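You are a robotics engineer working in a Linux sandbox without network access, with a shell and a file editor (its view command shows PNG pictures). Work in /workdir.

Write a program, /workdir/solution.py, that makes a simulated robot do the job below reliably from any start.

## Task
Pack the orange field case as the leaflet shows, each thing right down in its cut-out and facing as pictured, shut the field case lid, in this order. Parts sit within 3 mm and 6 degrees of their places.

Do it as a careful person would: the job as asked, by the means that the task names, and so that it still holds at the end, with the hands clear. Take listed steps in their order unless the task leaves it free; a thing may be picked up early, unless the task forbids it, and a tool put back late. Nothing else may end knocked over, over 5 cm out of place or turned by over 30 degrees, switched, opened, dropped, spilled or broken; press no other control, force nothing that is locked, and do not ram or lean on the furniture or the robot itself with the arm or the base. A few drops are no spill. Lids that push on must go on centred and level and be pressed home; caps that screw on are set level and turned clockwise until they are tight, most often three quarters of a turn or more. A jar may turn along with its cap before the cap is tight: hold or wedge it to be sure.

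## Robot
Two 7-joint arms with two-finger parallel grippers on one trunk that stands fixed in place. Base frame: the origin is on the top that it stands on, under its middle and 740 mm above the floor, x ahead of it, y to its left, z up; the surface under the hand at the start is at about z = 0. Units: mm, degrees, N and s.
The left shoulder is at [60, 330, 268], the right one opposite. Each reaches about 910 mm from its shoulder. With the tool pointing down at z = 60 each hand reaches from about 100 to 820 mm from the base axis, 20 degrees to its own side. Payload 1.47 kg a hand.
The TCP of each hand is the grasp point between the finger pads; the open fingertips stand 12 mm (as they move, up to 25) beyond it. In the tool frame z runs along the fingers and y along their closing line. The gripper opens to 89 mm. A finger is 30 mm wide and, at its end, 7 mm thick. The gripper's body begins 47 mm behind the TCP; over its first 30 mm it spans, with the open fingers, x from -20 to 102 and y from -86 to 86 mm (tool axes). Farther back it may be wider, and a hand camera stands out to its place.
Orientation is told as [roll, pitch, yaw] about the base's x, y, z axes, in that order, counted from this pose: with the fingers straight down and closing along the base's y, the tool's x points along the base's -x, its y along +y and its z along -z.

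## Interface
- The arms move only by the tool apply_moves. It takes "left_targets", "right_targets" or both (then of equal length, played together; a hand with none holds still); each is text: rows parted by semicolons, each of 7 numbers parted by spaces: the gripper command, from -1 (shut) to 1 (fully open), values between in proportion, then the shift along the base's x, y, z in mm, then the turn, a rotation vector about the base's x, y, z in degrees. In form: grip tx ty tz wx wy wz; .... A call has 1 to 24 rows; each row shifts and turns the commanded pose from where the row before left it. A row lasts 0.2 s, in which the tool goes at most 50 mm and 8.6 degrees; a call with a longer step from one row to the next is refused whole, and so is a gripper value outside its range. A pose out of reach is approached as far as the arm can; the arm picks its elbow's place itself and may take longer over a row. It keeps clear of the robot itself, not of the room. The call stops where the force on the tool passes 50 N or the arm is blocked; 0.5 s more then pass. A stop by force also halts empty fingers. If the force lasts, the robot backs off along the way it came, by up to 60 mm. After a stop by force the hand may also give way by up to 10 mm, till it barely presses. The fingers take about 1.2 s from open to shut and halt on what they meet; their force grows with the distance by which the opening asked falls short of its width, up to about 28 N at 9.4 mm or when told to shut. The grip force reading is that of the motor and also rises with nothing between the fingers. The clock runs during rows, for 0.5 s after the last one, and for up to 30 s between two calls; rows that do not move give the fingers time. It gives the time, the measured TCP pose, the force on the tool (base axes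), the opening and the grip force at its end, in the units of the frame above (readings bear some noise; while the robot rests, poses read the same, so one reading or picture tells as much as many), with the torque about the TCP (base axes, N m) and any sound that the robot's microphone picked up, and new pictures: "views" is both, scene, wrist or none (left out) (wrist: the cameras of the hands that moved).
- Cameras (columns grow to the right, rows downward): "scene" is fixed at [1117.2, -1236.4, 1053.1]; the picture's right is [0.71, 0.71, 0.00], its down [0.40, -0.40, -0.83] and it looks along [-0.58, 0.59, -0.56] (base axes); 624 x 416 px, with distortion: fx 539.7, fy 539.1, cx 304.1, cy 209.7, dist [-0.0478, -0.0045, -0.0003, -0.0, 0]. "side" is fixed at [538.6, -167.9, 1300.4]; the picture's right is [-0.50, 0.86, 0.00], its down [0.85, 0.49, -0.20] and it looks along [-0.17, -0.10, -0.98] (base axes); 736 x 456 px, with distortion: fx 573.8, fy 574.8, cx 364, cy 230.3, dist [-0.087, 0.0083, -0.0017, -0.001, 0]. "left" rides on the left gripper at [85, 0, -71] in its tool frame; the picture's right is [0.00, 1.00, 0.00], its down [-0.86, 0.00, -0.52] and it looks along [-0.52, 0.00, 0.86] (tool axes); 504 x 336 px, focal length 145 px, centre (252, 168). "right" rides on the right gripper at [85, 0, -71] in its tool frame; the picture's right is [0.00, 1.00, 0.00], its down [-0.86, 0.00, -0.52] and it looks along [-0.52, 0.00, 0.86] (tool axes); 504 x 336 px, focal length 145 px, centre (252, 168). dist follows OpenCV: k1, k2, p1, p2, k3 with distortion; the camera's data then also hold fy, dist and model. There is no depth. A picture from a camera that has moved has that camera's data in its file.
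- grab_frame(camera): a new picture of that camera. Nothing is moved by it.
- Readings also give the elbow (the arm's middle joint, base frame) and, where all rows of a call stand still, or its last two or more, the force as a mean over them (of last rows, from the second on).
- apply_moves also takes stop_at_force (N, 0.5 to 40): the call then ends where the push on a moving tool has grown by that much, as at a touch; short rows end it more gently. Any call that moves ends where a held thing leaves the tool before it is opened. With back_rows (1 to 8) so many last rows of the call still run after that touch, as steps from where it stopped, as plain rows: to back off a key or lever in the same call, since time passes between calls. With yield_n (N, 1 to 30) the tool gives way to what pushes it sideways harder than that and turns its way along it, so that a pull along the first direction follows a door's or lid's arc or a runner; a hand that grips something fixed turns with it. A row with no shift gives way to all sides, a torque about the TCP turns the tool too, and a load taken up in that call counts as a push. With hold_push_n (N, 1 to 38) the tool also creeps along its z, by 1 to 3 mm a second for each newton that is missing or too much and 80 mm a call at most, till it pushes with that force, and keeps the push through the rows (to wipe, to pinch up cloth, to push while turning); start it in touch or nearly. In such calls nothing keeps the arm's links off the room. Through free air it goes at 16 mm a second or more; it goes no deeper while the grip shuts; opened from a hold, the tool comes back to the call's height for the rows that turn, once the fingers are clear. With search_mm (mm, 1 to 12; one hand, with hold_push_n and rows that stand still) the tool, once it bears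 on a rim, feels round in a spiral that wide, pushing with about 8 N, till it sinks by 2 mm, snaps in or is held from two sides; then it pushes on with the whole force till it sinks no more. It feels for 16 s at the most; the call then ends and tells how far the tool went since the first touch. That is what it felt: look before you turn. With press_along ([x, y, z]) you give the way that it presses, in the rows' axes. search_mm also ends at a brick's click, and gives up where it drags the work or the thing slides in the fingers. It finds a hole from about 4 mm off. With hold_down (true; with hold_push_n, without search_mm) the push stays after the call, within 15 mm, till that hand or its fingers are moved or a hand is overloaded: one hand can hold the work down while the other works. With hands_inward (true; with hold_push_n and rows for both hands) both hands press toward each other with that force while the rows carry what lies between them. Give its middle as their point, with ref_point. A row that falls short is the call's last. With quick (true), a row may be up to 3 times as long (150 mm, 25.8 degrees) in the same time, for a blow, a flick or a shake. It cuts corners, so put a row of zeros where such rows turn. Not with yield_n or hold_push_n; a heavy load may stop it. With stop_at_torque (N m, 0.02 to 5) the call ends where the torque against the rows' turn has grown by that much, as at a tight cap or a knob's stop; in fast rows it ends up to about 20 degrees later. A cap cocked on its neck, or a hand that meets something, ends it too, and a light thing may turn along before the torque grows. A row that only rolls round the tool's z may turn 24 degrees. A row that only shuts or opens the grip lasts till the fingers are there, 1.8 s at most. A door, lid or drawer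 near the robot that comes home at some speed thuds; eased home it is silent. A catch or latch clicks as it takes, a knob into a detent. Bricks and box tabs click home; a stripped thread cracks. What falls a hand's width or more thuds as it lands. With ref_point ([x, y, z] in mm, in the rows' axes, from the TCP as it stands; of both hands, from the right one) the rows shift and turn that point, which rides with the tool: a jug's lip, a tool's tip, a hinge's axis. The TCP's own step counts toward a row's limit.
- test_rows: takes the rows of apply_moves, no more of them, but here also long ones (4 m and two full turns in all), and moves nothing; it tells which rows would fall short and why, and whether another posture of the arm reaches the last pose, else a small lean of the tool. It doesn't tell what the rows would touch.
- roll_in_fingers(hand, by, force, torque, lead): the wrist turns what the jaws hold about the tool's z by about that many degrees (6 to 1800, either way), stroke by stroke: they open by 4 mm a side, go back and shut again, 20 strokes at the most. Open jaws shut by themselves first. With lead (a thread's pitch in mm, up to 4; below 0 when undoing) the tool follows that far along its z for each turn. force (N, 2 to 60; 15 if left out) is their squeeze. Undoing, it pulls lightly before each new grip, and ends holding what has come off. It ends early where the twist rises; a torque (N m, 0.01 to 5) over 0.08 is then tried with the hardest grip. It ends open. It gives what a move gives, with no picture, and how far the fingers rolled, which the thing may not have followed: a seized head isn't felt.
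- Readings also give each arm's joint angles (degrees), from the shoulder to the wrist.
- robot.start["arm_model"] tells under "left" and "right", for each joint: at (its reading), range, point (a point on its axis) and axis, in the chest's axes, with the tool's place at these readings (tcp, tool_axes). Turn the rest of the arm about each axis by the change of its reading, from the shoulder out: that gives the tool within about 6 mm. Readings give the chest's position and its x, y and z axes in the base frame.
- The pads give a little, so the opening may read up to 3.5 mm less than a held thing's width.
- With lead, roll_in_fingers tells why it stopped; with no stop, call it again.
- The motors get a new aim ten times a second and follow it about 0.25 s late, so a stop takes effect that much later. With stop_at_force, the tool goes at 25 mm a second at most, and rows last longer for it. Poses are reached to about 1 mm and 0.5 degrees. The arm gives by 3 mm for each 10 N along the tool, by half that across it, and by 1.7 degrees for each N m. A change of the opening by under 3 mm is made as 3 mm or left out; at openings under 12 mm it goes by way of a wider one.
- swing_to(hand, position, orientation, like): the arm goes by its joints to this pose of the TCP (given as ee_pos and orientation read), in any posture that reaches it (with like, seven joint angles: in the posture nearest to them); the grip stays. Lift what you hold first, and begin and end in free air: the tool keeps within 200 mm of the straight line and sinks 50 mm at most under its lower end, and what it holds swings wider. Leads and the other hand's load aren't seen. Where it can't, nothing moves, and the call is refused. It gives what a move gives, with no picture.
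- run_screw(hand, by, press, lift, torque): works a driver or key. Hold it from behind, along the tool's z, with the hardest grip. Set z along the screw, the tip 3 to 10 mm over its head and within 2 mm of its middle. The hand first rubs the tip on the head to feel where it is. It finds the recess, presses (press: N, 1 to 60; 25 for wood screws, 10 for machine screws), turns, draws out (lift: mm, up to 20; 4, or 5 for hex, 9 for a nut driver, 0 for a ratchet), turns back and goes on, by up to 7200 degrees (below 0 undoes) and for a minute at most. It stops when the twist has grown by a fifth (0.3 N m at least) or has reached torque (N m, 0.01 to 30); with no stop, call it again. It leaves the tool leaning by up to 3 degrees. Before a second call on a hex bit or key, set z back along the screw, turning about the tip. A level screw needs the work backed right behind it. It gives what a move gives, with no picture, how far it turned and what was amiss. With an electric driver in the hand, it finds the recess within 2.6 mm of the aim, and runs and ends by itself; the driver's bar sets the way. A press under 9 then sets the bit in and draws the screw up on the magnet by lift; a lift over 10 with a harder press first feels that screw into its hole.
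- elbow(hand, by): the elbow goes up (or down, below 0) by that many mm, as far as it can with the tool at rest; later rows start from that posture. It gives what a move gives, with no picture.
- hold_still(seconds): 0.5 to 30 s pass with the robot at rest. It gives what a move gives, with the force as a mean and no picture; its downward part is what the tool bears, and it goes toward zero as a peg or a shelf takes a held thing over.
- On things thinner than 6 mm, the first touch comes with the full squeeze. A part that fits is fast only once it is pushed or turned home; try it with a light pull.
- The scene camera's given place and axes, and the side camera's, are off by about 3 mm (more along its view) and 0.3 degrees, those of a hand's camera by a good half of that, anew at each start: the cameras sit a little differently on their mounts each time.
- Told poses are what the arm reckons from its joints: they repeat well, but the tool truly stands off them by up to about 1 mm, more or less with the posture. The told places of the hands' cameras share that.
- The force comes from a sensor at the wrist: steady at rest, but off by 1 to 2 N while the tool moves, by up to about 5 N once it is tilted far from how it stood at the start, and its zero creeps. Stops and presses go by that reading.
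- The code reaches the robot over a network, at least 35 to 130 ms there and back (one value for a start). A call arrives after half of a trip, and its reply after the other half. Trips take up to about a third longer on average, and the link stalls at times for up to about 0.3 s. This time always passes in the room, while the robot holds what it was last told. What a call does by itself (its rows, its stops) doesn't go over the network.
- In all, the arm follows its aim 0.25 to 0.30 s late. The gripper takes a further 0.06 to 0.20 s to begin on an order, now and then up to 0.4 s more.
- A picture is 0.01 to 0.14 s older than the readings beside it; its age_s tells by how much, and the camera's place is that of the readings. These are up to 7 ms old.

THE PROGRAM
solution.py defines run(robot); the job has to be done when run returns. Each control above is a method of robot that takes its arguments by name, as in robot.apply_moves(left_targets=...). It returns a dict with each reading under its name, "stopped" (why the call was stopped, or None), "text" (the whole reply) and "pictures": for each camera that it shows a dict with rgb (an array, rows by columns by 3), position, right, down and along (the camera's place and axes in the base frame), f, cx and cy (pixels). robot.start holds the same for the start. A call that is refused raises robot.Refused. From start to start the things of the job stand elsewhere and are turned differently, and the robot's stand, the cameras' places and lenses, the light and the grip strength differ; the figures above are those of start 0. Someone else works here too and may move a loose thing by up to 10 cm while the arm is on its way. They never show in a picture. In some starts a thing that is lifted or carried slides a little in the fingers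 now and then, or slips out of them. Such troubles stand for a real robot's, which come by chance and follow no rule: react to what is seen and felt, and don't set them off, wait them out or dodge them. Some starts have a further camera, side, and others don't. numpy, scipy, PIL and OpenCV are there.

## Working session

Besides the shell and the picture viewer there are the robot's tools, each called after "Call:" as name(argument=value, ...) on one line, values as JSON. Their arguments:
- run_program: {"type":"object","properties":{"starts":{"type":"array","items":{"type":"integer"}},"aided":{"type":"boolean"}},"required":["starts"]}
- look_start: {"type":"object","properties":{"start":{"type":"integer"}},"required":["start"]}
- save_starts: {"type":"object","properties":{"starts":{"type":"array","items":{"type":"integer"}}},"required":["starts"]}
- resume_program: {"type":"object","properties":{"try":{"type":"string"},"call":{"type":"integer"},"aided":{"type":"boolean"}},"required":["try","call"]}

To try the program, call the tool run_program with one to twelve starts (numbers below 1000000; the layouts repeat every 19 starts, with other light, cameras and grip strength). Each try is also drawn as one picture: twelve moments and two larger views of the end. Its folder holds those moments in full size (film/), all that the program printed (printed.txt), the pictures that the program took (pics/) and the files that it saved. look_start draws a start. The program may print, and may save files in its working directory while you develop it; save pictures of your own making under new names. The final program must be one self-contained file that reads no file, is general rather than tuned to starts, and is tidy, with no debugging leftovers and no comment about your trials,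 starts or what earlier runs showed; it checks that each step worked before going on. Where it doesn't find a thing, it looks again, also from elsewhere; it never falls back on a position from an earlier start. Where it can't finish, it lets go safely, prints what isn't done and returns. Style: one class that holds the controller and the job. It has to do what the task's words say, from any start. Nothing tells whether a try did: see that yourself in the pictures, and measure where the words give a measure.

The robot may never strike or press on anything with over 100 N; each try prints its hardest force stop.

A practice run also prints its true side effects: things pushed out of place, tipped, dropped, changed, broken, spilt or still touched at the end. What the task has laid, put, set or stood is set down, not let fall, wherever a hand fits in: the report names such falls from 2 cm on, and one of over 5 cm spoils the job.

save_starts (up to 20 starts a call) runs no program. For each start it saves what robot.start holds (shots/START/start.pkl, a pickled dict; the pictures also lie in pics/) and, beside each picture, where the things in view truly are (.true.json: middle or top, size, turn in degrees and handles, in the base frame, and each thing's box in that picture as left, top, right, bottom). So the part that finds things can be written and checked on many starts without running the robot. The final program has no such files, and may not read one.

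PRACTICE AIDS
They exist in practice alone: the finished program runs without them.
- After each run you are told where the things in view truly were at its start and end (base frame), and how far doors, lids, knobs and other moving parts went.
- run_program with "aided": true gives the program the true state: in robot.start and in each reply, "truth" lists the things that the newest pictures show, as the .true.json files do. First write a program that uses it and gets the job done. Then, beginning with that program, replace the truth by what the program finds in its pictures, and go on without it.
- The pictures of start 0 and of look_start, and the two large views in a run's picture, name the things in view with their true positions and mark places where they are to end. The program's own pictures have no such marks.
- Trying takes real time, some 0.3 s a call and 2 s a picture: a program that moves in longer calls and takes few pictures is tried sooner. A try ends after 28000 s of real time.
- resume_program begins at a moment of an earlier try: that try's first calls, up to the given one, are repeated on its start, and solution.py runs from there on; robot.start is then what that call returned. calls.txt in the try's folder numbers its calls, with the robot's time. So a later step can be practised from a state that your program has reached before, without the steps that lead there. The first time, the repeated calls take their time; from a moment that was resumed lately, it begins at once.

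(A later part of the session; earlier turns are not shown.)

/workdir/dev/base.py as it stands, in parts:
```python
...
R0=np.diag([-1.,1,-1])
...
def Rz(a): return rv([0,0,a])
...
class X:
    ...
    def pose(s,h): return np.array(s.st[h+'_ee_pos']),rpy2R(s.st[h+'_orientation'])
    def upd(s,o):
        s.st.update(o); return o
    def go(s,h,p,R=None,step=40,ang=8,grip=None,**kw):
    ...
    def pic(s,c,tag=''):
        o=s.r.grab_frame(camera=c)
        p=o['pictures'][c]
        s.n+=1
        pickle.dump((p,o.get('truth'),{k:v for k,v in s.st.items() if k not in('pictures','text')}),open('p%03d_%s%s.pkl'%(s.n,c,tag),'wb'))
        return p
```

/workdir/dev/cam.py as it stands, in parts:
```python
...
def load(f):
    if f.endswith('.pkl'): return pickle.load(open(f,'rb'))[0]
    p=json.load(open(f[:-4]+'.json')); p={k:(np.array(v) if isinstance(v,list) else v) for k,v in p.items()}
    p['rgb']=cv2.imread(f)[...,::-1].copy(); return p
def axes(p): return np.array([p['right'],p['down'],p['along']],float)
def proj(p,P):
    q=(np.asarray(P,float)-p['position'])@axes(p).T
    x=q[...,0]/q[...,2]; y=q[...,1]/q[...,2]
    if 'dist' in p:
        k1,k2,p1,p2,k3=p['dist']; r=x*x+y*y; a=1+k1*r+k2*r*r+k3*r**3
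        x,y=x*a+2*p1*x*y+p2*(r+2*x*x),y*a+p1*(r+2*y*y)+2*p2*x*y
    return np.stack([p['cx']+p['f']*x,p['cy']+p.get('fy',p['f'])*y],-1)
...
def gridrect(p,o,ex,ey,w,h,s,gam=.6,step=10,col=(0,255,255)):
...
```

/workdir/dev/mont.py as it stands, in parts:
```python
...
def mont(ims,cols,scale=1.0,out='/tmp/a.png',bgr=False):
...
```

View /tmp/a.png

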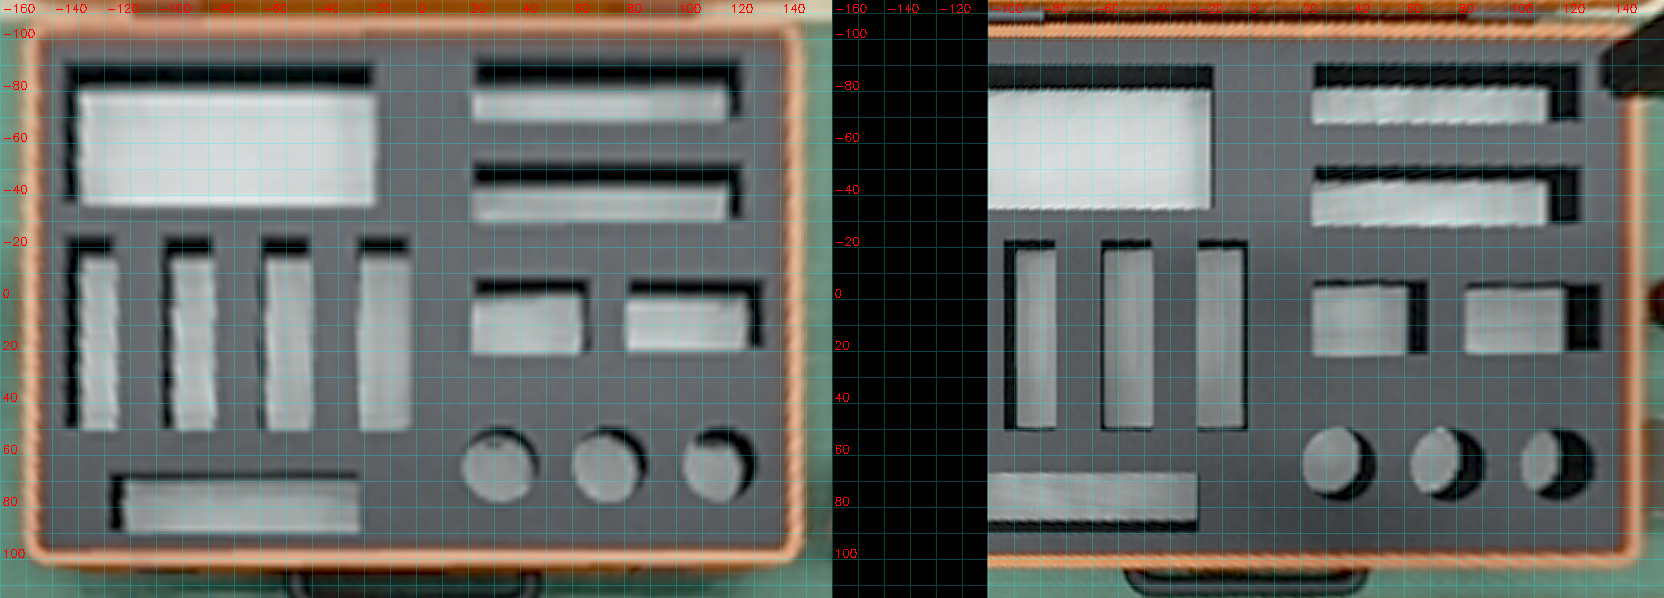

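```bash
cd /workdir/dev; cat > casefit.py <<'E'
from cam import *; from mont import *
import glob,sys
from scipy.optimize import least_squares
from scipy.spatial.transform import Rotation as Rot
from scipy.ndimage import map_coordinates
D='../runs/005_start2/'
P=[load(f) for f in sorted(glob.glob(D+'*case.pkl'))]
for p in P: p['g']=cv2.cvtColor(p['rgb'],cv2.COLOR_RGB2GRAY).astype(np.float32)
S=[(-62.5,-78.5,55,120),(14,-129.5,74,19),(14,-92,74,19),(14,-54.5,74,19),(14,-17,74,19),(78.5,-74,22,96),(-79.5,70,22,104),(-40.5,70,22,104),(7,40.5,28,44),(7,103.5,26,52),(63.5,28.5,28,28),(63.5,70.5,28,28),(63.5,113,28,28)]
S=np.array(S,float)
# unit points
I=[];U=[];N=[]
for i,s in enumerate(S):
    if i>=10:
        for a in np.arange(0,360,15.): 
            n=np.array([np.cos(np.radians(a)),np.sin(np.radians(a))]); I.append(i);U.append(n/2);N.append(n)
    else:
        for ax in (0,1):
            L=s[3-ax]; k=max(3,int(L/6))
            for sg in (-1,1):
                for t in np.linspace(-(L/2-4),L/2-4,k)/L:
                    u=np.zeros(2);n=np.zeros(2);u[ax]=sg/2;u[1-ax]=t;n[ax]=sg;I.append(i);U.append(u);N.append(n)
I=np.array(I);U=np.array(U);N=np.c_[np.array(N),np.zeros(len(N))]
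def pts(x):
    s=x[8:8+52].reshape(13,4); return np.c_[s[I,:2]+U*s[I,2:]+[420,-250],np.full(len(I),x[6])]
def pr(p,x,X,k):
    X=X+x[60+3*k:63+3*k]
    q=(X-p['position'])@axes(p).T
    q=(q-x[:3])@Rot.from_rotvec(x[3:6],degrees=True).as_matrix()
    return np.c_[252+p['f']*q[:,0]/q[:,2]-.5,168+p['f']*q[:,1]/q[:,2]-.5],q[:,2]
x=np.r_[np.zeros(6),51,0,S.ravel(),np.zeros(3*len(P))]
x0=x.copy()
for it,rng in enumerate([4,3,2,1.5,1.5]):
    M=[]
    for k,p in enumerate(P):
        X=pts(x); uv,d=pr(p,x,X,k); T=np.cross(N,[0,0,1]); t=pr(p,x,X+T,k)[0]-uv; n=np.c_[t[:,1],-t[:,0]]; n/=np.linalg.norm(n,axis=1)[:,None]
        n*=np.sign(((pr(p,x,X+N,k)[0]-uv)*n).sum(1))[:,None]
        wall=((pr(p,x,X-[0,0,22],k)[0]-uv)*n).sum(1)
        ok=(d>10)&(uv[:,0]>6)&(uv[:,0]<498)&(uv[:,1]>6)&(uv[:,1]<180)&(wall<-3.5)
        ts=np.arange(-rng-1,rng+1.01,.25); L=uv[:,None]+n[:,None]*ts[None,:,None]
        pf=map_coordinates(p['g'],[L[...,1],L[...,0]],order=3,mode='nearest'); g=pf[:,4:]-pf[:,:-4]; tt=ts[2:-2]
        j=g[:,1:-1].argmax(1)+1; a=np.arange(len(j)); gm,g0,gp=g[a,j-1],g[a,j],g[a,j+1]
        ok&=(g0>8)&(g0>=gm)&(g0>=gp)
        off=tt[j]+.25*.5*(gm-gp)/np.minimum(gm-2*g0+gp,-1e-6)
        M.append((ok,(uv+n*off[:,None])[ok],n[ok]))
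    def res(x):
        X=pts(x)
        return np.concatenate([((pr(p,x,X[m[0]],k)[0]-m[1])*m[2]).sum(1)+x[7] for k,(p,m) in enumerate(zip(P,M))]+[(x[8:60]-x0[8:60])*.01,x[60:]*1.5])
    r=least_squares(res,x,loss='soft_l1',f_scale=.2); x=r.x
    print(sum(m[0].sum() for m in M),np.median(abs(r.fun)),x[:8].round(2))
print(x[8:60].reshape(13,4).round(2)); print(x[60:].reshape(-1,3).round(2).T)
np.save('cal5.npy',x[:6])
E
python3 casefit.py
```

```text
1363 0.11424442170819465 [-3.000e-01  1.800e-01 -4.940e+00  1.100e-01 -1.100e-01 -3.000e-02
  5.154e+01 -4.300e-01]
1834 0.09754033052152888 [-7.300e-01  3.100e-01 -5.500e+00  7.000e-02 -5.000e-02  1.000e-02
  5.174e+01 -2.500e-01]
1880 0.08907966633774816 [-7.200e-01  1.400e-01 -5.450e+00  2.000e-02 -6.000e-02  3.000e-02
  5.186e+01 -2.700e-01]
1899 0.08800217828999558 [-7.400e-01  1.500e-01 -5.460e+00  2.000e-02 -6.000e-02  3.000e-02
  5.187e+01 -2.900e-01]
1906 0.08919389883190615 [-7.300e-01  1.700e-01 -5.460e+00  3.000e-02 -6.000e-02  3.000e-02
  5.188e+01 -2.900e-01]
[[ -63.8   -77.31   55.79  140.22]
 [  14.67 -136.18   75.51   22.28]
 [  14.67  -89.18   75.63   17.6 ]
 [  14.73  -49.71   75.8    20.54]
 [  14.71  -11.79   75.79   20.59]
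 [  80.72  -69.81   23.56   97.58]
 [ -80.82   76.16   22.79  105.5 ]
 [ -40.92   76.13   22.57  105.61]
 [   6.61   46.17   27.6    45.68]
 [   6.81  100.04   26.18   73.86]
 [  65.64   34.16   29.54   29.57]
 [  65.61   77.07   29.62   29.64]
 [  65.67  119.95   29.65   29.74]]
[[-0.71  0.4   0.06 -0.06  0.12  0.01  0.2   0.25  0.2  -0.16  0.14 -0.13
  -0.45 -0.02 -0.07 -0.19  0.22 -0.48  0.  ]
 [ 0.01  0.18 -0.07  0.1  -0.1   0.04  0.01 -0.   -7.03 -0.08  0.22  0.33
   0.33 -0.14 -0.45 -0.01 -0.04  0.32 -0.2 ]
 [-0.04  0.27 -0.68  0.51 -0.13  0.1   0.24  0.05 -0.27  0.24 -0.19 -0.
  -0.5   0.48 -0.45 -0.01  0.29 -0.   -0.14]]
```

```bash
cd /workdir/dev; python3 - <<'E'
s=open('casefit.py').read()
import re
s=re.sub(r"S=\[\(.*\n","S=[(-63.5,-75,56.5,121.5),(14.7,-125.7,75.6,20.6),(14.7,-87.7,75.6,20.6),(14.7,-49.7,75.6,20.6),(14.7,-11.7,75.6,20.6),(80.7,-69.8,23.6,97.6),(-80.5,76.1,23.6,105.6),(-40.6,76.1,23.6,105.6),(7.6,46.1,29.6,45.6),(7.6,110,27.6,53.6),(65.6,34.1,29.6,29.6),(65.6,77.1,29.6,29.6),(65.6,120,29.6,29.6)]\n",s,1)
s=s.replace("np.r_[np.zeros(6),51,0,","np.r_[-.7,.2,-5.4,0,0,0,52,0,").replace("[4,3,2,1.5,1.5]","[2.5,2,2,1.5,1.5]").replace("x=r.x\n","x=r.x\n")
s="import numpy; numpy.set_printoptions(suppress=True,linewidth=160)\n"+s
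open('casefit.py','w').write(s)
E
python3 casefit.py; python3 -c "
from cam import *; from mont import *
import glob
from scipy.spatial.transform import Rotation as Rot
x=np.load('cal5.npy')
def cal(p):
    A=axes(p); p['position']=p['position']+x[:3]@A; A=Rot.from_rotvec(x[3:6],degrees=True).as_matrix().T@A; p['right'],p['down'],p['along']=A; return p
D='../runs/005_start2/'
fs=sorted(glob.glob(D+'*case.pkl'))
mont([gridrect(cal(load(fs[i])),[420,-250,52],[0,1,0],[1,0,0],320 ,230,2.6) for i in (10,11)],2)
"
```

```text
1960 0.07554168589852682 [-0.78 -0.09 -5.45 -0.05 -0.05  0.03 51.62 -0.15]
1982 0.07693438342316099 [-0.77 -0.09 -5.47 -0.05 -0.05  0.03 51.64 -0.16]
1984 0.07657951291802773 [-0.78 -0.06 -5.48 -0.04 -0.05  0.03 51.65 -0.18]
1984 0.07625083784433817 [-0.78 -0.06 -5.48 -0.04 -0.05  0.03 51.65 -0.18]
1984 0.07615561885588434 [-0.78 -0.06 -5.48 -0.04 -0.05  0.03 51.65 -0.18]
[[ -63.46  -75.78   56.51  121.49]
 [  14.66 -125.72   75.65   20.56]
 [  14.68  -87.7    75.57   20.62]
 [  14.69  -49.73   75.62   20.65]
 [  14.7   -11.79   75.66   20.62]
 [  80.68  -69.77   23.55   97.55]
 [ -80.45   76.24   23.53  105.5 ]
 [ -40.41   76.21   23.51  105.62]
 [   7.68   46.22   29.61   45.63]
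 [   7.63  110.17   27.58   53.69]
 [  65.68   34.17   29.44   29.49]
 [  65.67   77.11   29.52   29.51]
 [  65.74  120.03   29.53   29.63]]
[[-0.78  0.34  0.03 -0.03  0.16  0.04  0.23  0.28  0.28 -0.16  0.18 -0.15 -0.02 -0.09 -0.07 -0.23  0.16 -0.53 -0.12]
 [-0.14  0.16 -0.29  0.09 -0.16  0.05  0.11 -0.01  0.76  0.01  0.12  0.26 -0.12 -0.12 -0.31 -0.02 -0.02  0.33 -0.21]
 [ 0.01  0.16 -0.43  0.33 -0.01  0.1   0.16  0.03 -0.28  0.07 -0.17 -0.02  0.08  0.36 -0.44 -0.03  0.12 -0.21 -0.4 ]]<stdin>:3: DeprecationWarning: 'count' is passed as positional argument
```

View /tmp/a.png

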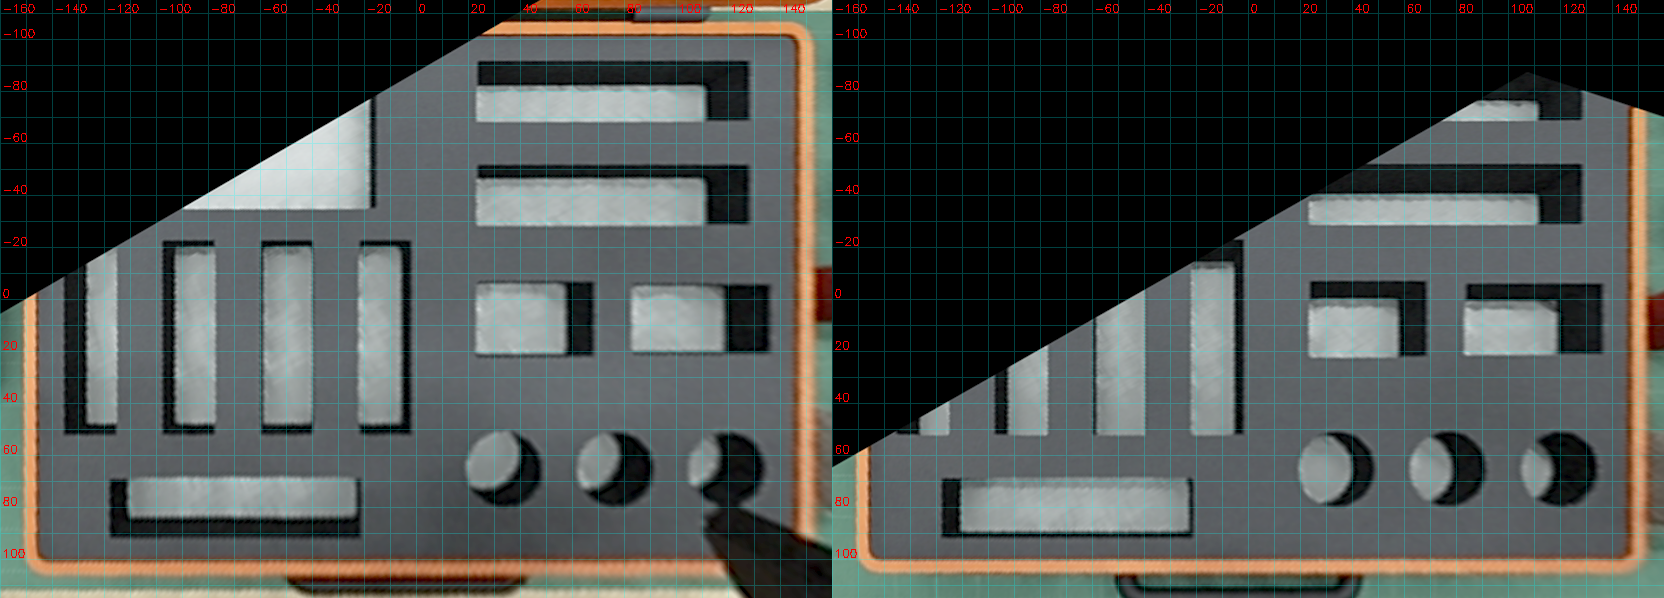

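```bash
cd /workdir/dev; cat > t1.py <<'E'
import numpy; numpy.set_printoptions(suppress=True,linewidth=160)
from cam import *; from mont import *
import glob
from scipy.spatial.transform import Rotation as Rot
from scipy.ndimage import map_coordinates
x=np.load('cal5.npy')
def cal(p):
    A=axes(p); p['position']=p['position']+x[:3]@A; A=Rot.from_rotvec(x[3:6],degrees=True).as_matrix().T@A; p['right'],p['down'],p['along']=A; return p
D='../runs/005_start2/'
P=[cal(load(f)) for f in sorted(glob.glob(D+'*case.pkl'))]
if __name__=='__main__':
  S=[(-64,-76,56.6,121.6),(14,-126,75.6,20.6),(14,-88,75.6,20.6),(14,-50,75.6,20.6),(14,-12,75.6,20.6),(80,-70,23.6,97.6),(-81,76,23.6,105.6),(-41,76,23.6,105.6),(7,46,29.6,45.6),(7,110,27.6,53.6),(65,34,29.6,29.6),(65,77,29.6,29.6),(65,120,29.6,29.6)]
  for i,s in enumerate(S):
    out=[]
    for p in P:
        g=cv2.cvtColor(p['rgb'],cv2.COLOR_RGB2GRAY).astype(np.float32)
        for ax in (0,1):
            for sg in (-1,1):
                c=np.array([420.65+s[0],-249.8+s[1],51.65]); q=c.copy(); q[ax]+=sg*s[2+ax]/2
                d=q-p['position']
                if d[ax]*sg/-d[2]<.3: continue
                zs=np.arange(10,45,.1); Q=q+np.c_[0*zs,0*zs,zs-51.65]
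                top=Q-(Q-p['position'])*((Q[:,2]-51.65)/(Q[:,2]-p['position'][2]))[:,None]
                if (abs(top[100,:2]-c[:2])>np.array(s[2:])/2*(.7 if i>9 else .95)).any(): continue
                uv=proj(p,Q)-.5
                if uv[:,1].max()>180 or uv.min()<3 or uv[:,0].max()>500: continue
                pf=map_coordinates(g,[uv[:,1],uv[:,0]],order=3); gr=pf[:-6]-pf[6:]
                out.append(zs[3+gr.argmax()])
    print(i,len(out),np.percentile(out,[25,50,75]).round(1))
E
python3 t1.py; python3 -c "
from t1 import *
u=np.array([np.cos(np.radians(102)),0,np.sin(np.radians(102))])
a=cal(load(D+'p019_right_case.pkl'))
g=load(sorted(glob.glob(D+'*grip.pkl'))[-1])
l=cal(load('../runs/003_start3/p003_right.pkl'))
mont([gridrect(g,[280,-100,160],[1,0,0],[0,0,-1],140,260,3.4,gam=.5)]+[gridrect(cal(load(sorted(glob.glob(D+'*drone.pkl'))[i])),[325.6,-524.8,z],[1,0,0],[0,-1,0],80,140,6.3) for i,z in ((1,47),(0,47))],3)
"
```

```text
0 14 [31.9 32.3 33. ]
1 8 [32.  32.4 32.6]
2 10 [31.6 32.5 32.7]
3 13 [31.5 32.1 32.6]
4 16 [31.3 32.  32.7]
5 19 [31.6 32.1 32.4]
6 7 [32.  32.4 32.9]
7 12 [31.8 32.1 32.6]
8 17 [31.9 32.5 32.8]
9 17 [31.4 32.4 32.7]
10 11 [31.3 31.9 32.9]
11 8 [31.6 32.5 32.6]
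12 8 [31.7 32.2 32.4]
```

View /tmp/a.png

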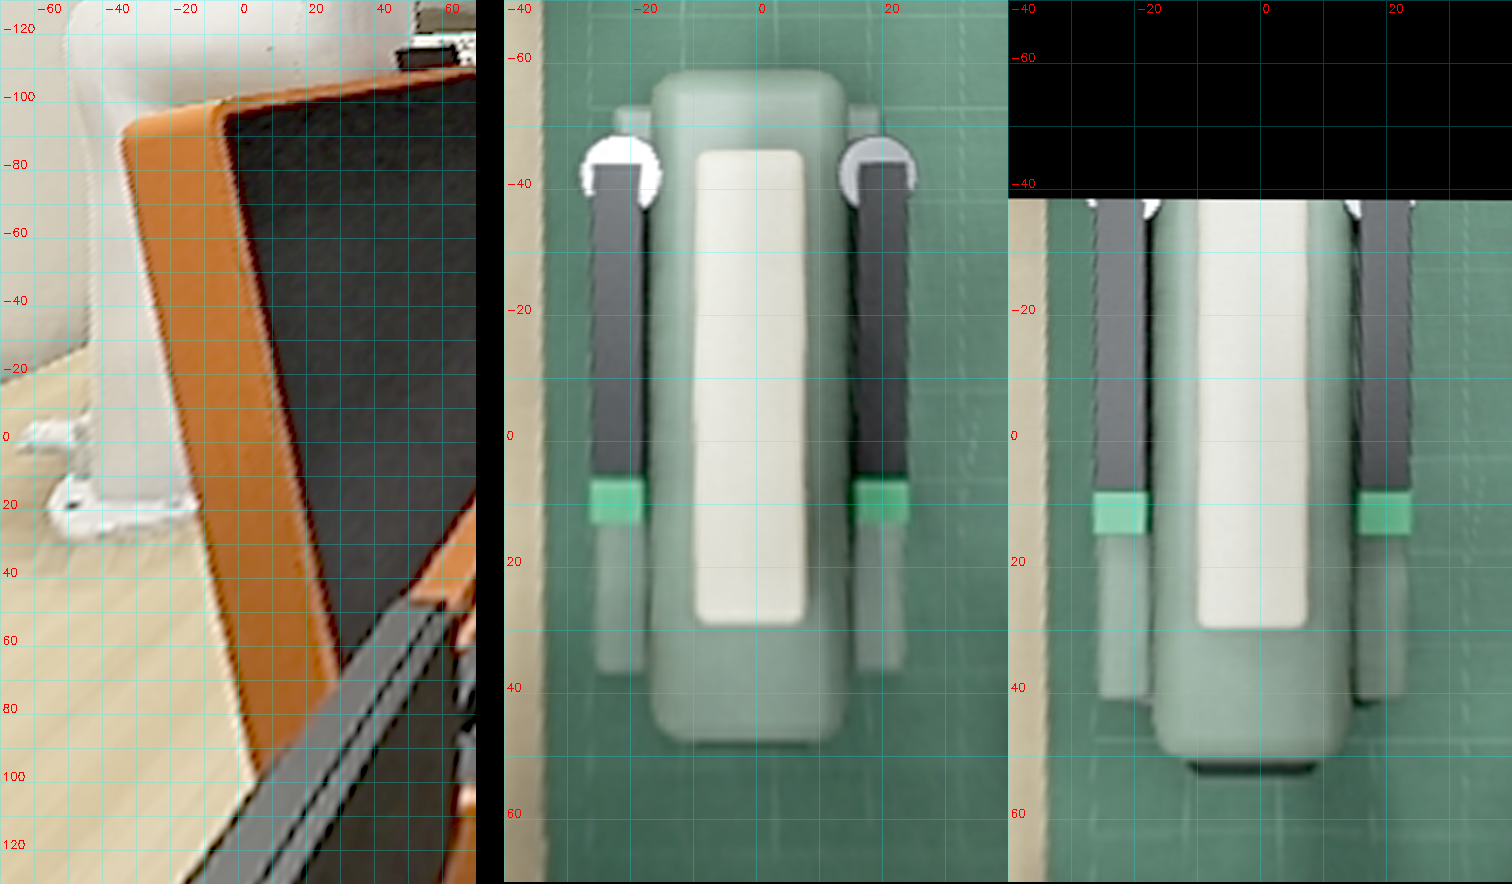

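```bash
cd /workdir; cat dev/base.py > solution.py; cat >> solution.py <<'E'
def tip(w): return 12+np.sqrt(55**2-(35.465-(89-w)/2)**2)-42.04
def run(robot):
    x=X(robot); h='right'
    T=robot.start['truth']
    def th(n): return [t for t in T if n in t['name']]
    cx=th('lid')[0]['pivot'][0]+108
    x.go('left',[330,330,400])
    x.go(h,[cx+100,-400,350],Rz(90)@R0)
    x.go(h,[cx+50,-300,150],Rz(180)@R0)
    def raw(d,w=(0,0,0),n=1,**k):
        o=x.upd(robot.apply_moves(right_targets=';'.join([' '.join('%.3f'%v for v in [x.g[h],*d,*w])]*n),**k))
        print('  raw',np.round(d,2),n,o['right_ee_pos'],o['right_orientation'],o['right_ft_force'],o['right_gripper_width'],o['stopped'],round(o['time'],1))
        return o
    for d in [(0,0,0),(0,0,0),(.3,0,0),(.3,0,0),(.3,0,0),(-.3,0,0),(-.3,0,0),(0,.5,0),(0,-.5,0),(0,0,-5),(0,0,-5),(0,0,-5),(0,0,5)]: raw(d)
    def settle(p,R):
        for i in range(3):
            q,Q=x.pose(h); e=np.array(p)-q; w=Rot.from_matrix(R@Q.T).as_rotvec(degrees=True)
            if abs(e).max()<.25 and abs(w).max()<.25: break
            raw(e,w)
    def grip(w):
        x.g[h]=w/44.5-1; raw((0,0,0))
    def pp(t,slot,yaw,wd,yaw1,look=False):
        c=np.array(t['centre'],float); top=t['foot_top_z'][1]; H=t['size'][2]
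        z=top-(H-20-2.5)+tip(wd)
        R=Rz(yaw)@R0; R1=Rz(yaw1)@R0
        x.go(h,[cx+30,c[1],150],R,grip=min(1,(wd+20)/44.5-1)); x.go(h,[c[0],c[1],110],R); x.pic(h,'_pre')
        x.go(h,[c[0],c[1],z],R,step=15); settle([c[0],c[1],z],R); grip(0)
        x.go(h,[c[0],c[1],130],R,step=20); x.pic(h,'_held')
        x.go(h,[cx+30,c[1],130],R)
        s=np.array([cx+slot[0],-250+slot[1]])
        x.go(h,[cx+30,s[1],130],R1)
        zz=z-9+32
        x.go(h,[*s,zz+26],R1,step=15,stop_at_force=10); settle([*s,zz+26],R1); x.pic(h,'_hover')
        raw((0,0,-3),n=10,stop_at_force=8); print('  want',zz); raw((0,0,0))
        grip(wd+7); x.pic('scene')
        x.go(h,[*s,zz+30],R1,step=10); x.pic(h,'_after')
        x.go(h,[cx+30,s[1],150],R1)
    d=th('drone')[0]; print(d)
    pp(d,(-64,-76),d['yaw']+180,52,270)
    p=th('pack'); print(p)
    p=[q for q in p if q['yaw']==90]
    pp(p[0],(14,-126),180,19,180)
    pp(p[1],(14,-88),180,19,180)
    g=th('green')[0]; print(g)
    pp(g,(-81,76),g['yaw']%180+(180 if g['yaw']%180<45 else 0),22,90)
E
python3 - <<'E'
import json
for t in json.load(open('/workdir/shots/12/pics/000_side.true.json'))['things']: print(t['name'],t['centre'],t.get('yaw'))
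E
```

```text
folded travel drone [225.0, -525.0, 28.0] 90.0
spare flight pack [309.0, -609.0, 27.0] 131.0
spare flight pack [325.0, -553.0, 27.0] 90.0
spare flight pack [303.0, -503.0, 27.0] 80.0
spare flight pack [421.0, -459.0, 27.0] -134.0
green propeller box [215.0, 15.0, 28.0] 90.0
purple propeller box [270.0, 15.0, 28.0] 90.0
white action camera [347.0, -64.0, 30.0] -89.0
yellow cell checker [351.0, 71.0, 27.0] -113.0
red filter pot [445.0, 13.0, 28.0] 119.0
teal filter pot [431.0, 114.0, 28.0] -101.0
pink filter pot [292.0, 136.0, 28.0] -4.0
silver charging hub [441.0, -611.0, 27.0] 88.0
field case lid [168.0, -250.0, 156.0] None
orange field case [332.0, -250.0, 31.0] 90.0
green kit board [320.0, -250.0, 5.0] 90.0
```

Call:
run_program(starts=[12], aided=true)

```text
start 12: the program crashed; ended at 72 s after 63 calls; force stops 0; side effects: field case lid is still touched; picture: runs/006_start12/film.png
truly, at the start (base frame, mm): folded travel drone middle [225.0, -525.0, 28.0], turned 90.0 degrees; spare flight pack middle [309.0, -609.0, 27.0], turned 131.0 degrees; spare flight pack middle [325.0, -553.0, 27.0], turned 90.0 degrees; spare flight pack middle [303.0, -503.0, 27.0], turned 80.0 degrees; spare flight pack middle [421.0, -459.0, 27.0], turned -134.0 degrees; green propeller box middle [215.0, 15.0, 28.0], turned 90.0 degrees; purple propeller box middle [270.0, 15.0, 28.0], turned 90.0 degrees; white action camera middle [347.0, -64.0, 30.0], turned -89.0 degrees; yellow cell checker middle [351.0, 71.0, 27.0], turned -113.0 degrees; red filter pot middle [445.0, 13.0, 28.0], turned 119.0 degrees; teal filter pot middle [431.0, 114.0, 28.0], turned -101.0 degrees; pink filter pot middle [292.0, 136.0, 28.0], turned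 -4.0 degrees; silver charging hub middle [441.0, -611.0, 27.0], turned 88.0 degrees; field case lid middle [168.0, -250.0, 156.0], turned to 102.0 degrees (shut 0.0, open 102.0); orange field case middle [332.0, -250.0, 31.0], turned 90.0 degrees; green kit board middle [320.0, -250.0, 5.0], turned 90.0 degrees
truly, at the end (base frame, mm): folded travel drone middle [246.0, -327.0, 59.0], turned 87.0 degrees; spare flight pack middle [310.0, -609.0, 27.0], turned 131.0 degrees; spare flight pack middle [334.0, -372.0, 61.0], turned -143.0 degrees; spare flight pack middle [303.0, -503.0, 27.0], turned 80.0 degrees; spare flight pack middle [421.0, -459.0, 27.0], turned -134.0 degrees; green propeller box middle [215.0, 15.0, 28.0], turned 90.0 degrees; purple propeller box middle [270.0, 15.0, 28.0], turned 90.0 degrees; white action camera middle [347.0, -64.0, 30.0], turned -89.0 degrees; yellow cell checker middle [351.0, 71.0, 27.0], turned -113.0 degrees; red filter pot middle [445.0, 13.0, 28.0], turned 119.0 degrees; teal filter pot middle [431.0, 114.0, 28.0], turned -101.0 degrees; pink filter pot middle [292.0, 136.0, 28.0], turned -4.0 degrees; silver charging hub middle [441.0, -611.0, 27.0], turned 88.0 degrees; field case lid middle [163.0, -247.0, 157.0], turned to 101.2 degrees (shut 0.0, open 102.0); orange field case middle [325.0, -255.0, 31.0], turned 87.0 degrees; green kit board middle [320.0, -250.0, 5.0], turned 90.0 degrees
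truly, parts that move: field case lid turns from 0 (shut) to 102 (open) degrees: 102 at the start, 75.3 to 102 on the way, 101.2 at the end
2, 0.0, 0.4]
right go [ 325.  -553.    56.5] err [ 0.6 -1.2  3. ] [-0.4  0.   0. ] J [44.5, -56.6, -86.9, 147.8, -68.8, 63.8, 8.4] F [-1.3, -0.3, 6.8]
  raw [-0.6   1.2  -3.04] 1 [324.3, -552.0, 55.4] [-0.4, 0.0, 180.0] [-1.9, 1.7, 6.7] 40.9 None 55.8
  raw [ 0.7  -1.    1.06] 1 [325.9, -553.8, 57.2] [0.3, 0.1, 179.9] [-1.1, 0.0, 4.9] 40.3 stopped in row 1 (right hand): the held thing left the tool; the commanded pose is now the measured one 57.2
  raw [-0.9   0.8  -0.74] 1 [325.5, -553.7, 57.0] [0.3, 0.2, 179.9] [-1.0, -0.4, 5.2] 40.3 None 58.0
  raw [0 0 0] 1 [328.3, -548.6, 65.4] [0.0, 0.8, -179.4] [-0.2, 11.4, 25.8] 20.9 None 59.2
right go [ 325. -553.  130.] err [ -4.   -3.9 -10.5] [ 0.4  0.7 -0.5] J [39.3, -57.4, -74.6, 145.3, -58.4, 72.2, 4.2] F [-0.2, -0.2, -0.6]
right go [ 350. -553.  130.] err [-0.2  0.1  0.4] [-0.2  0.   0. ] J [44.9, -54.9, -75.2, 141.9, -56.9, 71.1, 5.9] F [-0.2, -0.2, -0.2]
right go [ 350. -376.  130.] err [-0.6 -0.1 -0.6] [-0.2 -0.   0. ] J [52.6, -52.4, -60.7, 156.2, -49.2, 66.4, 30.1] F [-0.4, 0.0, -0.4]
right go [ 334.  -376.   105.5] err [ 1.2 -0.3  1. ] [ 0.1  0.2 -0. ] J [50.3, -52.2, -63.1, 160.0, -52.0, 63.2, 30.2] F [-0.1, -0.5, -0.4]
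  raw [-1.2   0.3  -1.04] 1 [334.3, -376.0, 105.5] [-0.2, 0.1, 179.9] [0.0, -0.6, 2.4] 20.9 None 65.9
  raw [-0.3   0.   -0.04] 1 [334.1, -375.9, 105.5] [-0.2, 0.1, 180.0] [0.8, -0.7, 2.6] 20.9 None 66.7
  raw [ 0  0 -3] 10 [333.9, -375.6, 105.6] [-0.2, 0.0, -180.0] [0.3, -0.2, 1.1] 20.9 stopped in row 3 (right hand): the force on the tool changed by as much as was asked; the commanded pose now lies on the row's line, as far along as the tool got 67.9
  want 79.45803428305416
  raw [0 0 0] 1 [333.9, -375.6, 105.6] [-0.2, 0.0, 180.0] [-0.2, -0.1, 0.9] 20.9 None 68.7
  raw [0 0 0] 1 [333.9, -375.7, 105.6] [-0.2, 0.0, 180.0] [-0.2, -0.3, 0.4] 26.1 None 69.8
right go [ 334.  -376.   109.5] err [-0.3  0.6 -0.4] [-0.5  0.  -0. ] J [50.0, -52.8, -61.9, 160.3, -52.1, 64.0, 30.9] F [-0.3, -0.2, 0.1]
right go [ 350. -376.  150.] err [-0.3 -0.5  0.2] [0.2 0.  0. ] J [51.4, -53.4, -56.9, 154.4, -45.7, 69.5, 28.6] F [-0.2, -0.5, 0.2]
Traceback (most recent call last):
  File "solution.py", line 79, in run
    pp(p[1],(14,-88),180,19,180)
       ~^^^
IndexError: list index out of range
```

```bash
cd /workdir; sed -n 2,56p runs/006_start12/printed.txt | cut -c1-190
```

```text
STOP stopped in row 10 (right hand): the arm was blocked (upper arm on something outside); the commanded pose is now the measured one
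right go [ 420. -400.  350.] err [-55.3  37.3  33. ] [  0.5  -0.  -30.7] J [110.0, -82.5, -33.2, 112.4, -51.1, 135.3, -175.8] F [-0.2, 0.0, 0.2]
right go [ 370. -300.  150.] err [ -4.7 -51.3 189.8] [  0.3   0.2 -98.4] J [136.9, -102.2, -19.7, 115.9, -57.2, 156.6, -175.4] F [-0.1, 0.2, -0.1]
  raw [0 0 0] 1 [364.7, -351.9, 339.6] [0.0, -0.4, 81.6] [-0.2, 0.1, 0.1] 88.7 None 8.1
  raw [0 0 0] 1 [364.7, -351.8, 339.6] [0.0, -0.4, 81.6] [-0.2, 0.2, 0.1] 88.7 None 8.9
  raw [0.3 0.  0. ] 1 [364.7, -351.9, 339.6] [0.0, -0.4, 81.6] [-0.1, 0.1, 0.0] 88.7 None 9.8
  raw [0.3 0.  0. ] 1 [364.7, -351.9, 339.6] [0.0, -0.4, 81.6] [-0.1, 0.2, 0.1] 88.7 None 10.6
  raw [0.3 0.  0. ] 1 [366.3, -352.1, 339.7] [0.0, -0.4, 81.6] [-0.1, -0.1, -0.2] 88.7 None 11.4
  raw [-0.3  0.   0. ] 1 [366.2, -352.1, 339.7] [0.0, -0.4, 81.6] [-0.1, 0.0, -0.2] 88.7 None 12.2
  raw [-0.3  0.   0. ] 1 [364.7, -351.9, 339.5] [0.0, -0.4, 81.6] [-0.2, -0.3, -0.1] 88.7 None 13.1
  raw [0.  0.5 0. ] 1 [365.1, -351.3, 339.4] [0.0, -0.4, 81.6] [0.1, -0.2, 0.2] 88.7 None 13.9
  raw [ 0.  -0.5  0. ] 1 [364.6, -351.9, 339.5] [0.0, -0.4, 81.6] [-0.2, 0.1, 0.0] 88.7 None 14.7
  raw [ 0  0 -5] 1 [364.5, -352.2, 334.3] [0.0, -0.4, 81.6] [-0.2, 0.2, 0.2] 88.7 None 15.5
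  raw [ 0  0 -5] 1 [364.4, -351.8, 332.1] [0.0, -0.4, 81.6] [0.0, 0.3, 0.1] 88.7 None 16.4
  raw [ 0  0 -5] 1 [364.4, -351.8, 332.2] [0.0, -0.4, 81.6] [-0.1, 0.3, 0.1] 88.7 None 17.2
  raw [0 0 5] 1 [364.4, -351.9, 337.0] [0.0, -0.4, 81.6] [-0.2, 0.0, -0.5] 88.7 None 18.0
{'name': 'folded travel drone', 'centre': [225.0, -525.0, 28.0], 'size': [120.0, 55.0, 38.0], 'yaw': 90.0, 'tilt': 0, 'foot_top_z': [9.0, 47.0]}
right go [ 350. -525.  150.] err [-0.7 -0.5  0.3] [-0.2  0.  -0.4] J [61.2, -95.5, -65.4, 140.4, -74.3, 109.8, -66.5] F [-0.1, -0.3, 0.0]
right go [ 225. -525.  110.] err [1.2 0.5 1.1] [-0.   0.1  0.6] J [26.1, -97.2, -68.1, 160.3, -71.6, 104.2, -83.3] F [0.1, 0.1, 0.4]
STOP stopped in row 3 (right hand): the arm was blocked (forearm on something outside); the commanded pose is now the measured one
right go [ 225.  -525.    53.8] err [ 3.2  0.1 46.8] [-0.5  0.4  1.3] J [23.7, -90.7, -70.2, 161.4, -71.9, 97.3, -85.2] F [0.0, 0.0, -0.2]
  raw [ -3.2   -0.1  -46.82] 1 [226.4, -525.2, 64.1] [-0.5, -0.7, -89.0] [0.1, -0.2, 0.1] 71.9 stopped in row 1 (right hand): the arm was blocked (forearm on something outside); the commande
  raw [ -1.4    0.2  -10.32] 1 [226.4, -524.2, 54.3] [-0.1, -0.5, -89.8] [-0.1, -0.3, 0.1] 71.9 None 29.1
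  raw [-1.4  -0.8  -0.52] 1 [225.1, -525.0, 53.6] [0.0, 0.1, -90.2] [0.0, -0.3, -0.1] 71.9 None 29.9
  raw [0 0 0] 1 [224.8, -526.0, 54.1] [0.0, 0.3, -90.1] [-1.6, -0.1, 2.2] 54.8 None 31.8
right go [ 225. -525.  130.] err [-0.9  0.9 -0.7] [ 0.4 -0.1 -0.1] J [22.0, -87.2, -63.7, 159.6, -63.9, 96.1, -86.1] F [-0.3, -0.1, -1.8]
right go [ 350. -525.  130.] err [ 0.4 -1.2  0.6] [-0.2  0.  -0.2] J [52.0, -74.3, -72.7, 143.1, -67.1, 87.5, -72.8] F [-0.3, -0.2, -1.0]
right go [ 350. -326.  130.] err [-0.1  1.3 -0.9] [-0.1  0.1  0.2] J [70.6, -66.0, -65.2, 155.1, -58.0, 78.2, -42.6] F [0.2, -0.5, -1.4]
STOP stopped in row 7 (right hand): the force on the tool changed by as much as was asked; the commanded pose now lies on the row's line, as far along as the tool got
right go [ 256.  -326.   102.8] err [19.9 -0.4  8.4] [0.1 0.1 0. ] J [55.2, -77.1, -58.8, 169.4, -57.1, 82.7, -43.9] F [-0.6, -0.8, 1.4]
  raw [-19.9    0.4   -8.42] 1 [265.2, -327.6, 109.2] [1.2, -0.1, -90.5] [16.3, 2.1, 16.1] 54.8 None 41.6
  raw [-9.2   1.6  -6.42] 1 [258.2, -327.0, 107.5] [-0.3, 0.2, -90.7] [19.1, 1.6, 24.8] 54.8 None 42.4
  raw [-2.2   1.   -4.72] 1 [258.1, -326.7, 107.4] [-0.4, 0.2, -90.5] [20.2, -1.0, 36.5] 54.8 None 43.2
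  raw [ 0  0 -3] 10 [261.1, -327.2, 111.0] [-0.4, 0.1, -90.8] [4.6, -0.4, 7.0] 54.8 stopped in row 3 (right hand): the force on the tool changed by as much as was asked; the commanded pose n
  want 76.77814957545803
  raw [0 0 0] 1 [261.2, -327.1, 110.9] [-0.5, 0.1, -90.8] [4.8, -0.1, 6.8] 54.8 None 45.3
  raw [0 0 0] 1 [261.1, -327.1, 110.9] [-0.5, 0.1, -90.8] [-0.2, -0.3, 0.3] 59.7 None 47.1
right go [ 256.  -326.   106.8] err [-2.1  0.6 -4.2] [0.1 0.5 0.2] J [49.5, -79.7, -57.1, 173.9, -55.9, 83.3, -45.9] F [-0.1, -0.1, 0.3]
right go [ 350. -326.  150.] err [-0.2  0.2  0.5] [ 0.1 -0.1  0.2] J [69.3, -65.8, -61.1, 153.7, -54.1, 80.0, -44.1] F [-0.1, -0.2, -0.1]
[{'name': 'spare flight pack', 'centre': [309.0, -609.0, 27.0], 'size': [19.0, 74.0, 35.0], 'yaw': 131.0, 'tilt': 0, 'foot_top_z': [9.0, 44.0]}, {'name': 'spare flight pack', 'centre': [325.
right go [ 350. -553.  150.] err [-0.9 -0.5 -0.1] [-0.2  0.  -0.1] J [44.1, -55.9, -71.8, 140.5, -54.9, 74.4, 5.4] F [-0.1, 0.2, 0.4]
right go [ 325. -553.  110.] err [0.5 0.9 0.2] [-0.2 -0.1 -0.1] J [40.2, -57.6, -76.1, 146.5, -60.6, 70.4, 5.7] F [-0.2, 0.0, 0.4]
right go [ 325.  -553.    56.5] err [ 0.6 -1.2  3. ] [-0.4  0.   0. ] J [44.5, -56.6, -86.9, 147.8, -68.8, 63.8, 8.4] F [-1.3, -0.3, 6.8]
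  raw [-0.6   1.2  -3.04] 1 [324.3, -552.0, 55.4] [-0.4, 0.0, 180.0] [-1.9, 1.7, 6.7] 40.9 None 55.8
  raw [ 0.7  -1.    1.06] 1 [325.9, -553.8, 57.2] [0.3, 0.1, 179.9] [-1.1, 0.0, 4.9] 40.3 stopped in row 1 (right hand): the held thing left the tool; the commanded pose is now the measured 
  raw [-0.9   0.8  -0.74] 1 [325.5, -553.7, 57.0] [0.3, 0.2, 179.9] [-1.0, -0.4, 5.2] 40.3 None 58.0
  raw [0 0 0] 1 [328.3, -548.6, 65.4] [0.0, 0.8, -179.4] [-0.2, 11.4, 25.8] 20.9 None 59.2
right go [ 325. -553.  130.] err [ -4.   -3.9 -10.5] [ 0.4  0.7 -0.5] J [39.3, -57.4, -74.6, 145.3, -58.4, 72.2, 4.2] F [-0.2, -0.2, -0.6]
right go [ 350. -553.  130.] err [-0.2  0.1  0.4] [-0.2  0.   0. ] J [44.9, -54.9, -75.2, 141.9, -56.9, 71.1, 5.9] F [-0.2, -0.2, -0.2]
right go [ 350. -376.  130.] err [-0.6 -0.1 -0.6] [-0.2 -0.   0. ] J [52.6, -52.4, -60.7, 156.2, -49.2, 66.4, 30.1] F [-0.4, 0.0, -0.4]
right go [ 334.  -376.   105.5] err [ 1.2 -0.3  1. ] [ 0.1  0.2 -0. ] J [50.3, -52.2, -63.1, 160.0, -52.0, 63.2, 30.2] F [-0.1, -0.5, -0.4]
  raw [-1.2   0.3  -1.04] 1 [334.3, -376.0, 105.5] [-0.2, 0.1, 179.9] [0.0, -0.6, 2.4] 20.9 None 65.9
  raw [-0.3   0.   -0.04] 1 [334.1, -375.9, 105.5] [-0.2, 0.1, 180.0] [0.8, -0.7, 2.6] 20.9 None 66.7
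  raw [ 0  0 -3] 10 [333.9, -375.6, 105.6] [-0.2, 0.0, -180.0] [0.3, -0.2, 1.1] 20.9 stopped in row 3 (right hand): the force on the tool changed by as much as was asked; the commanded pose 
  want 79.45803428305416
```

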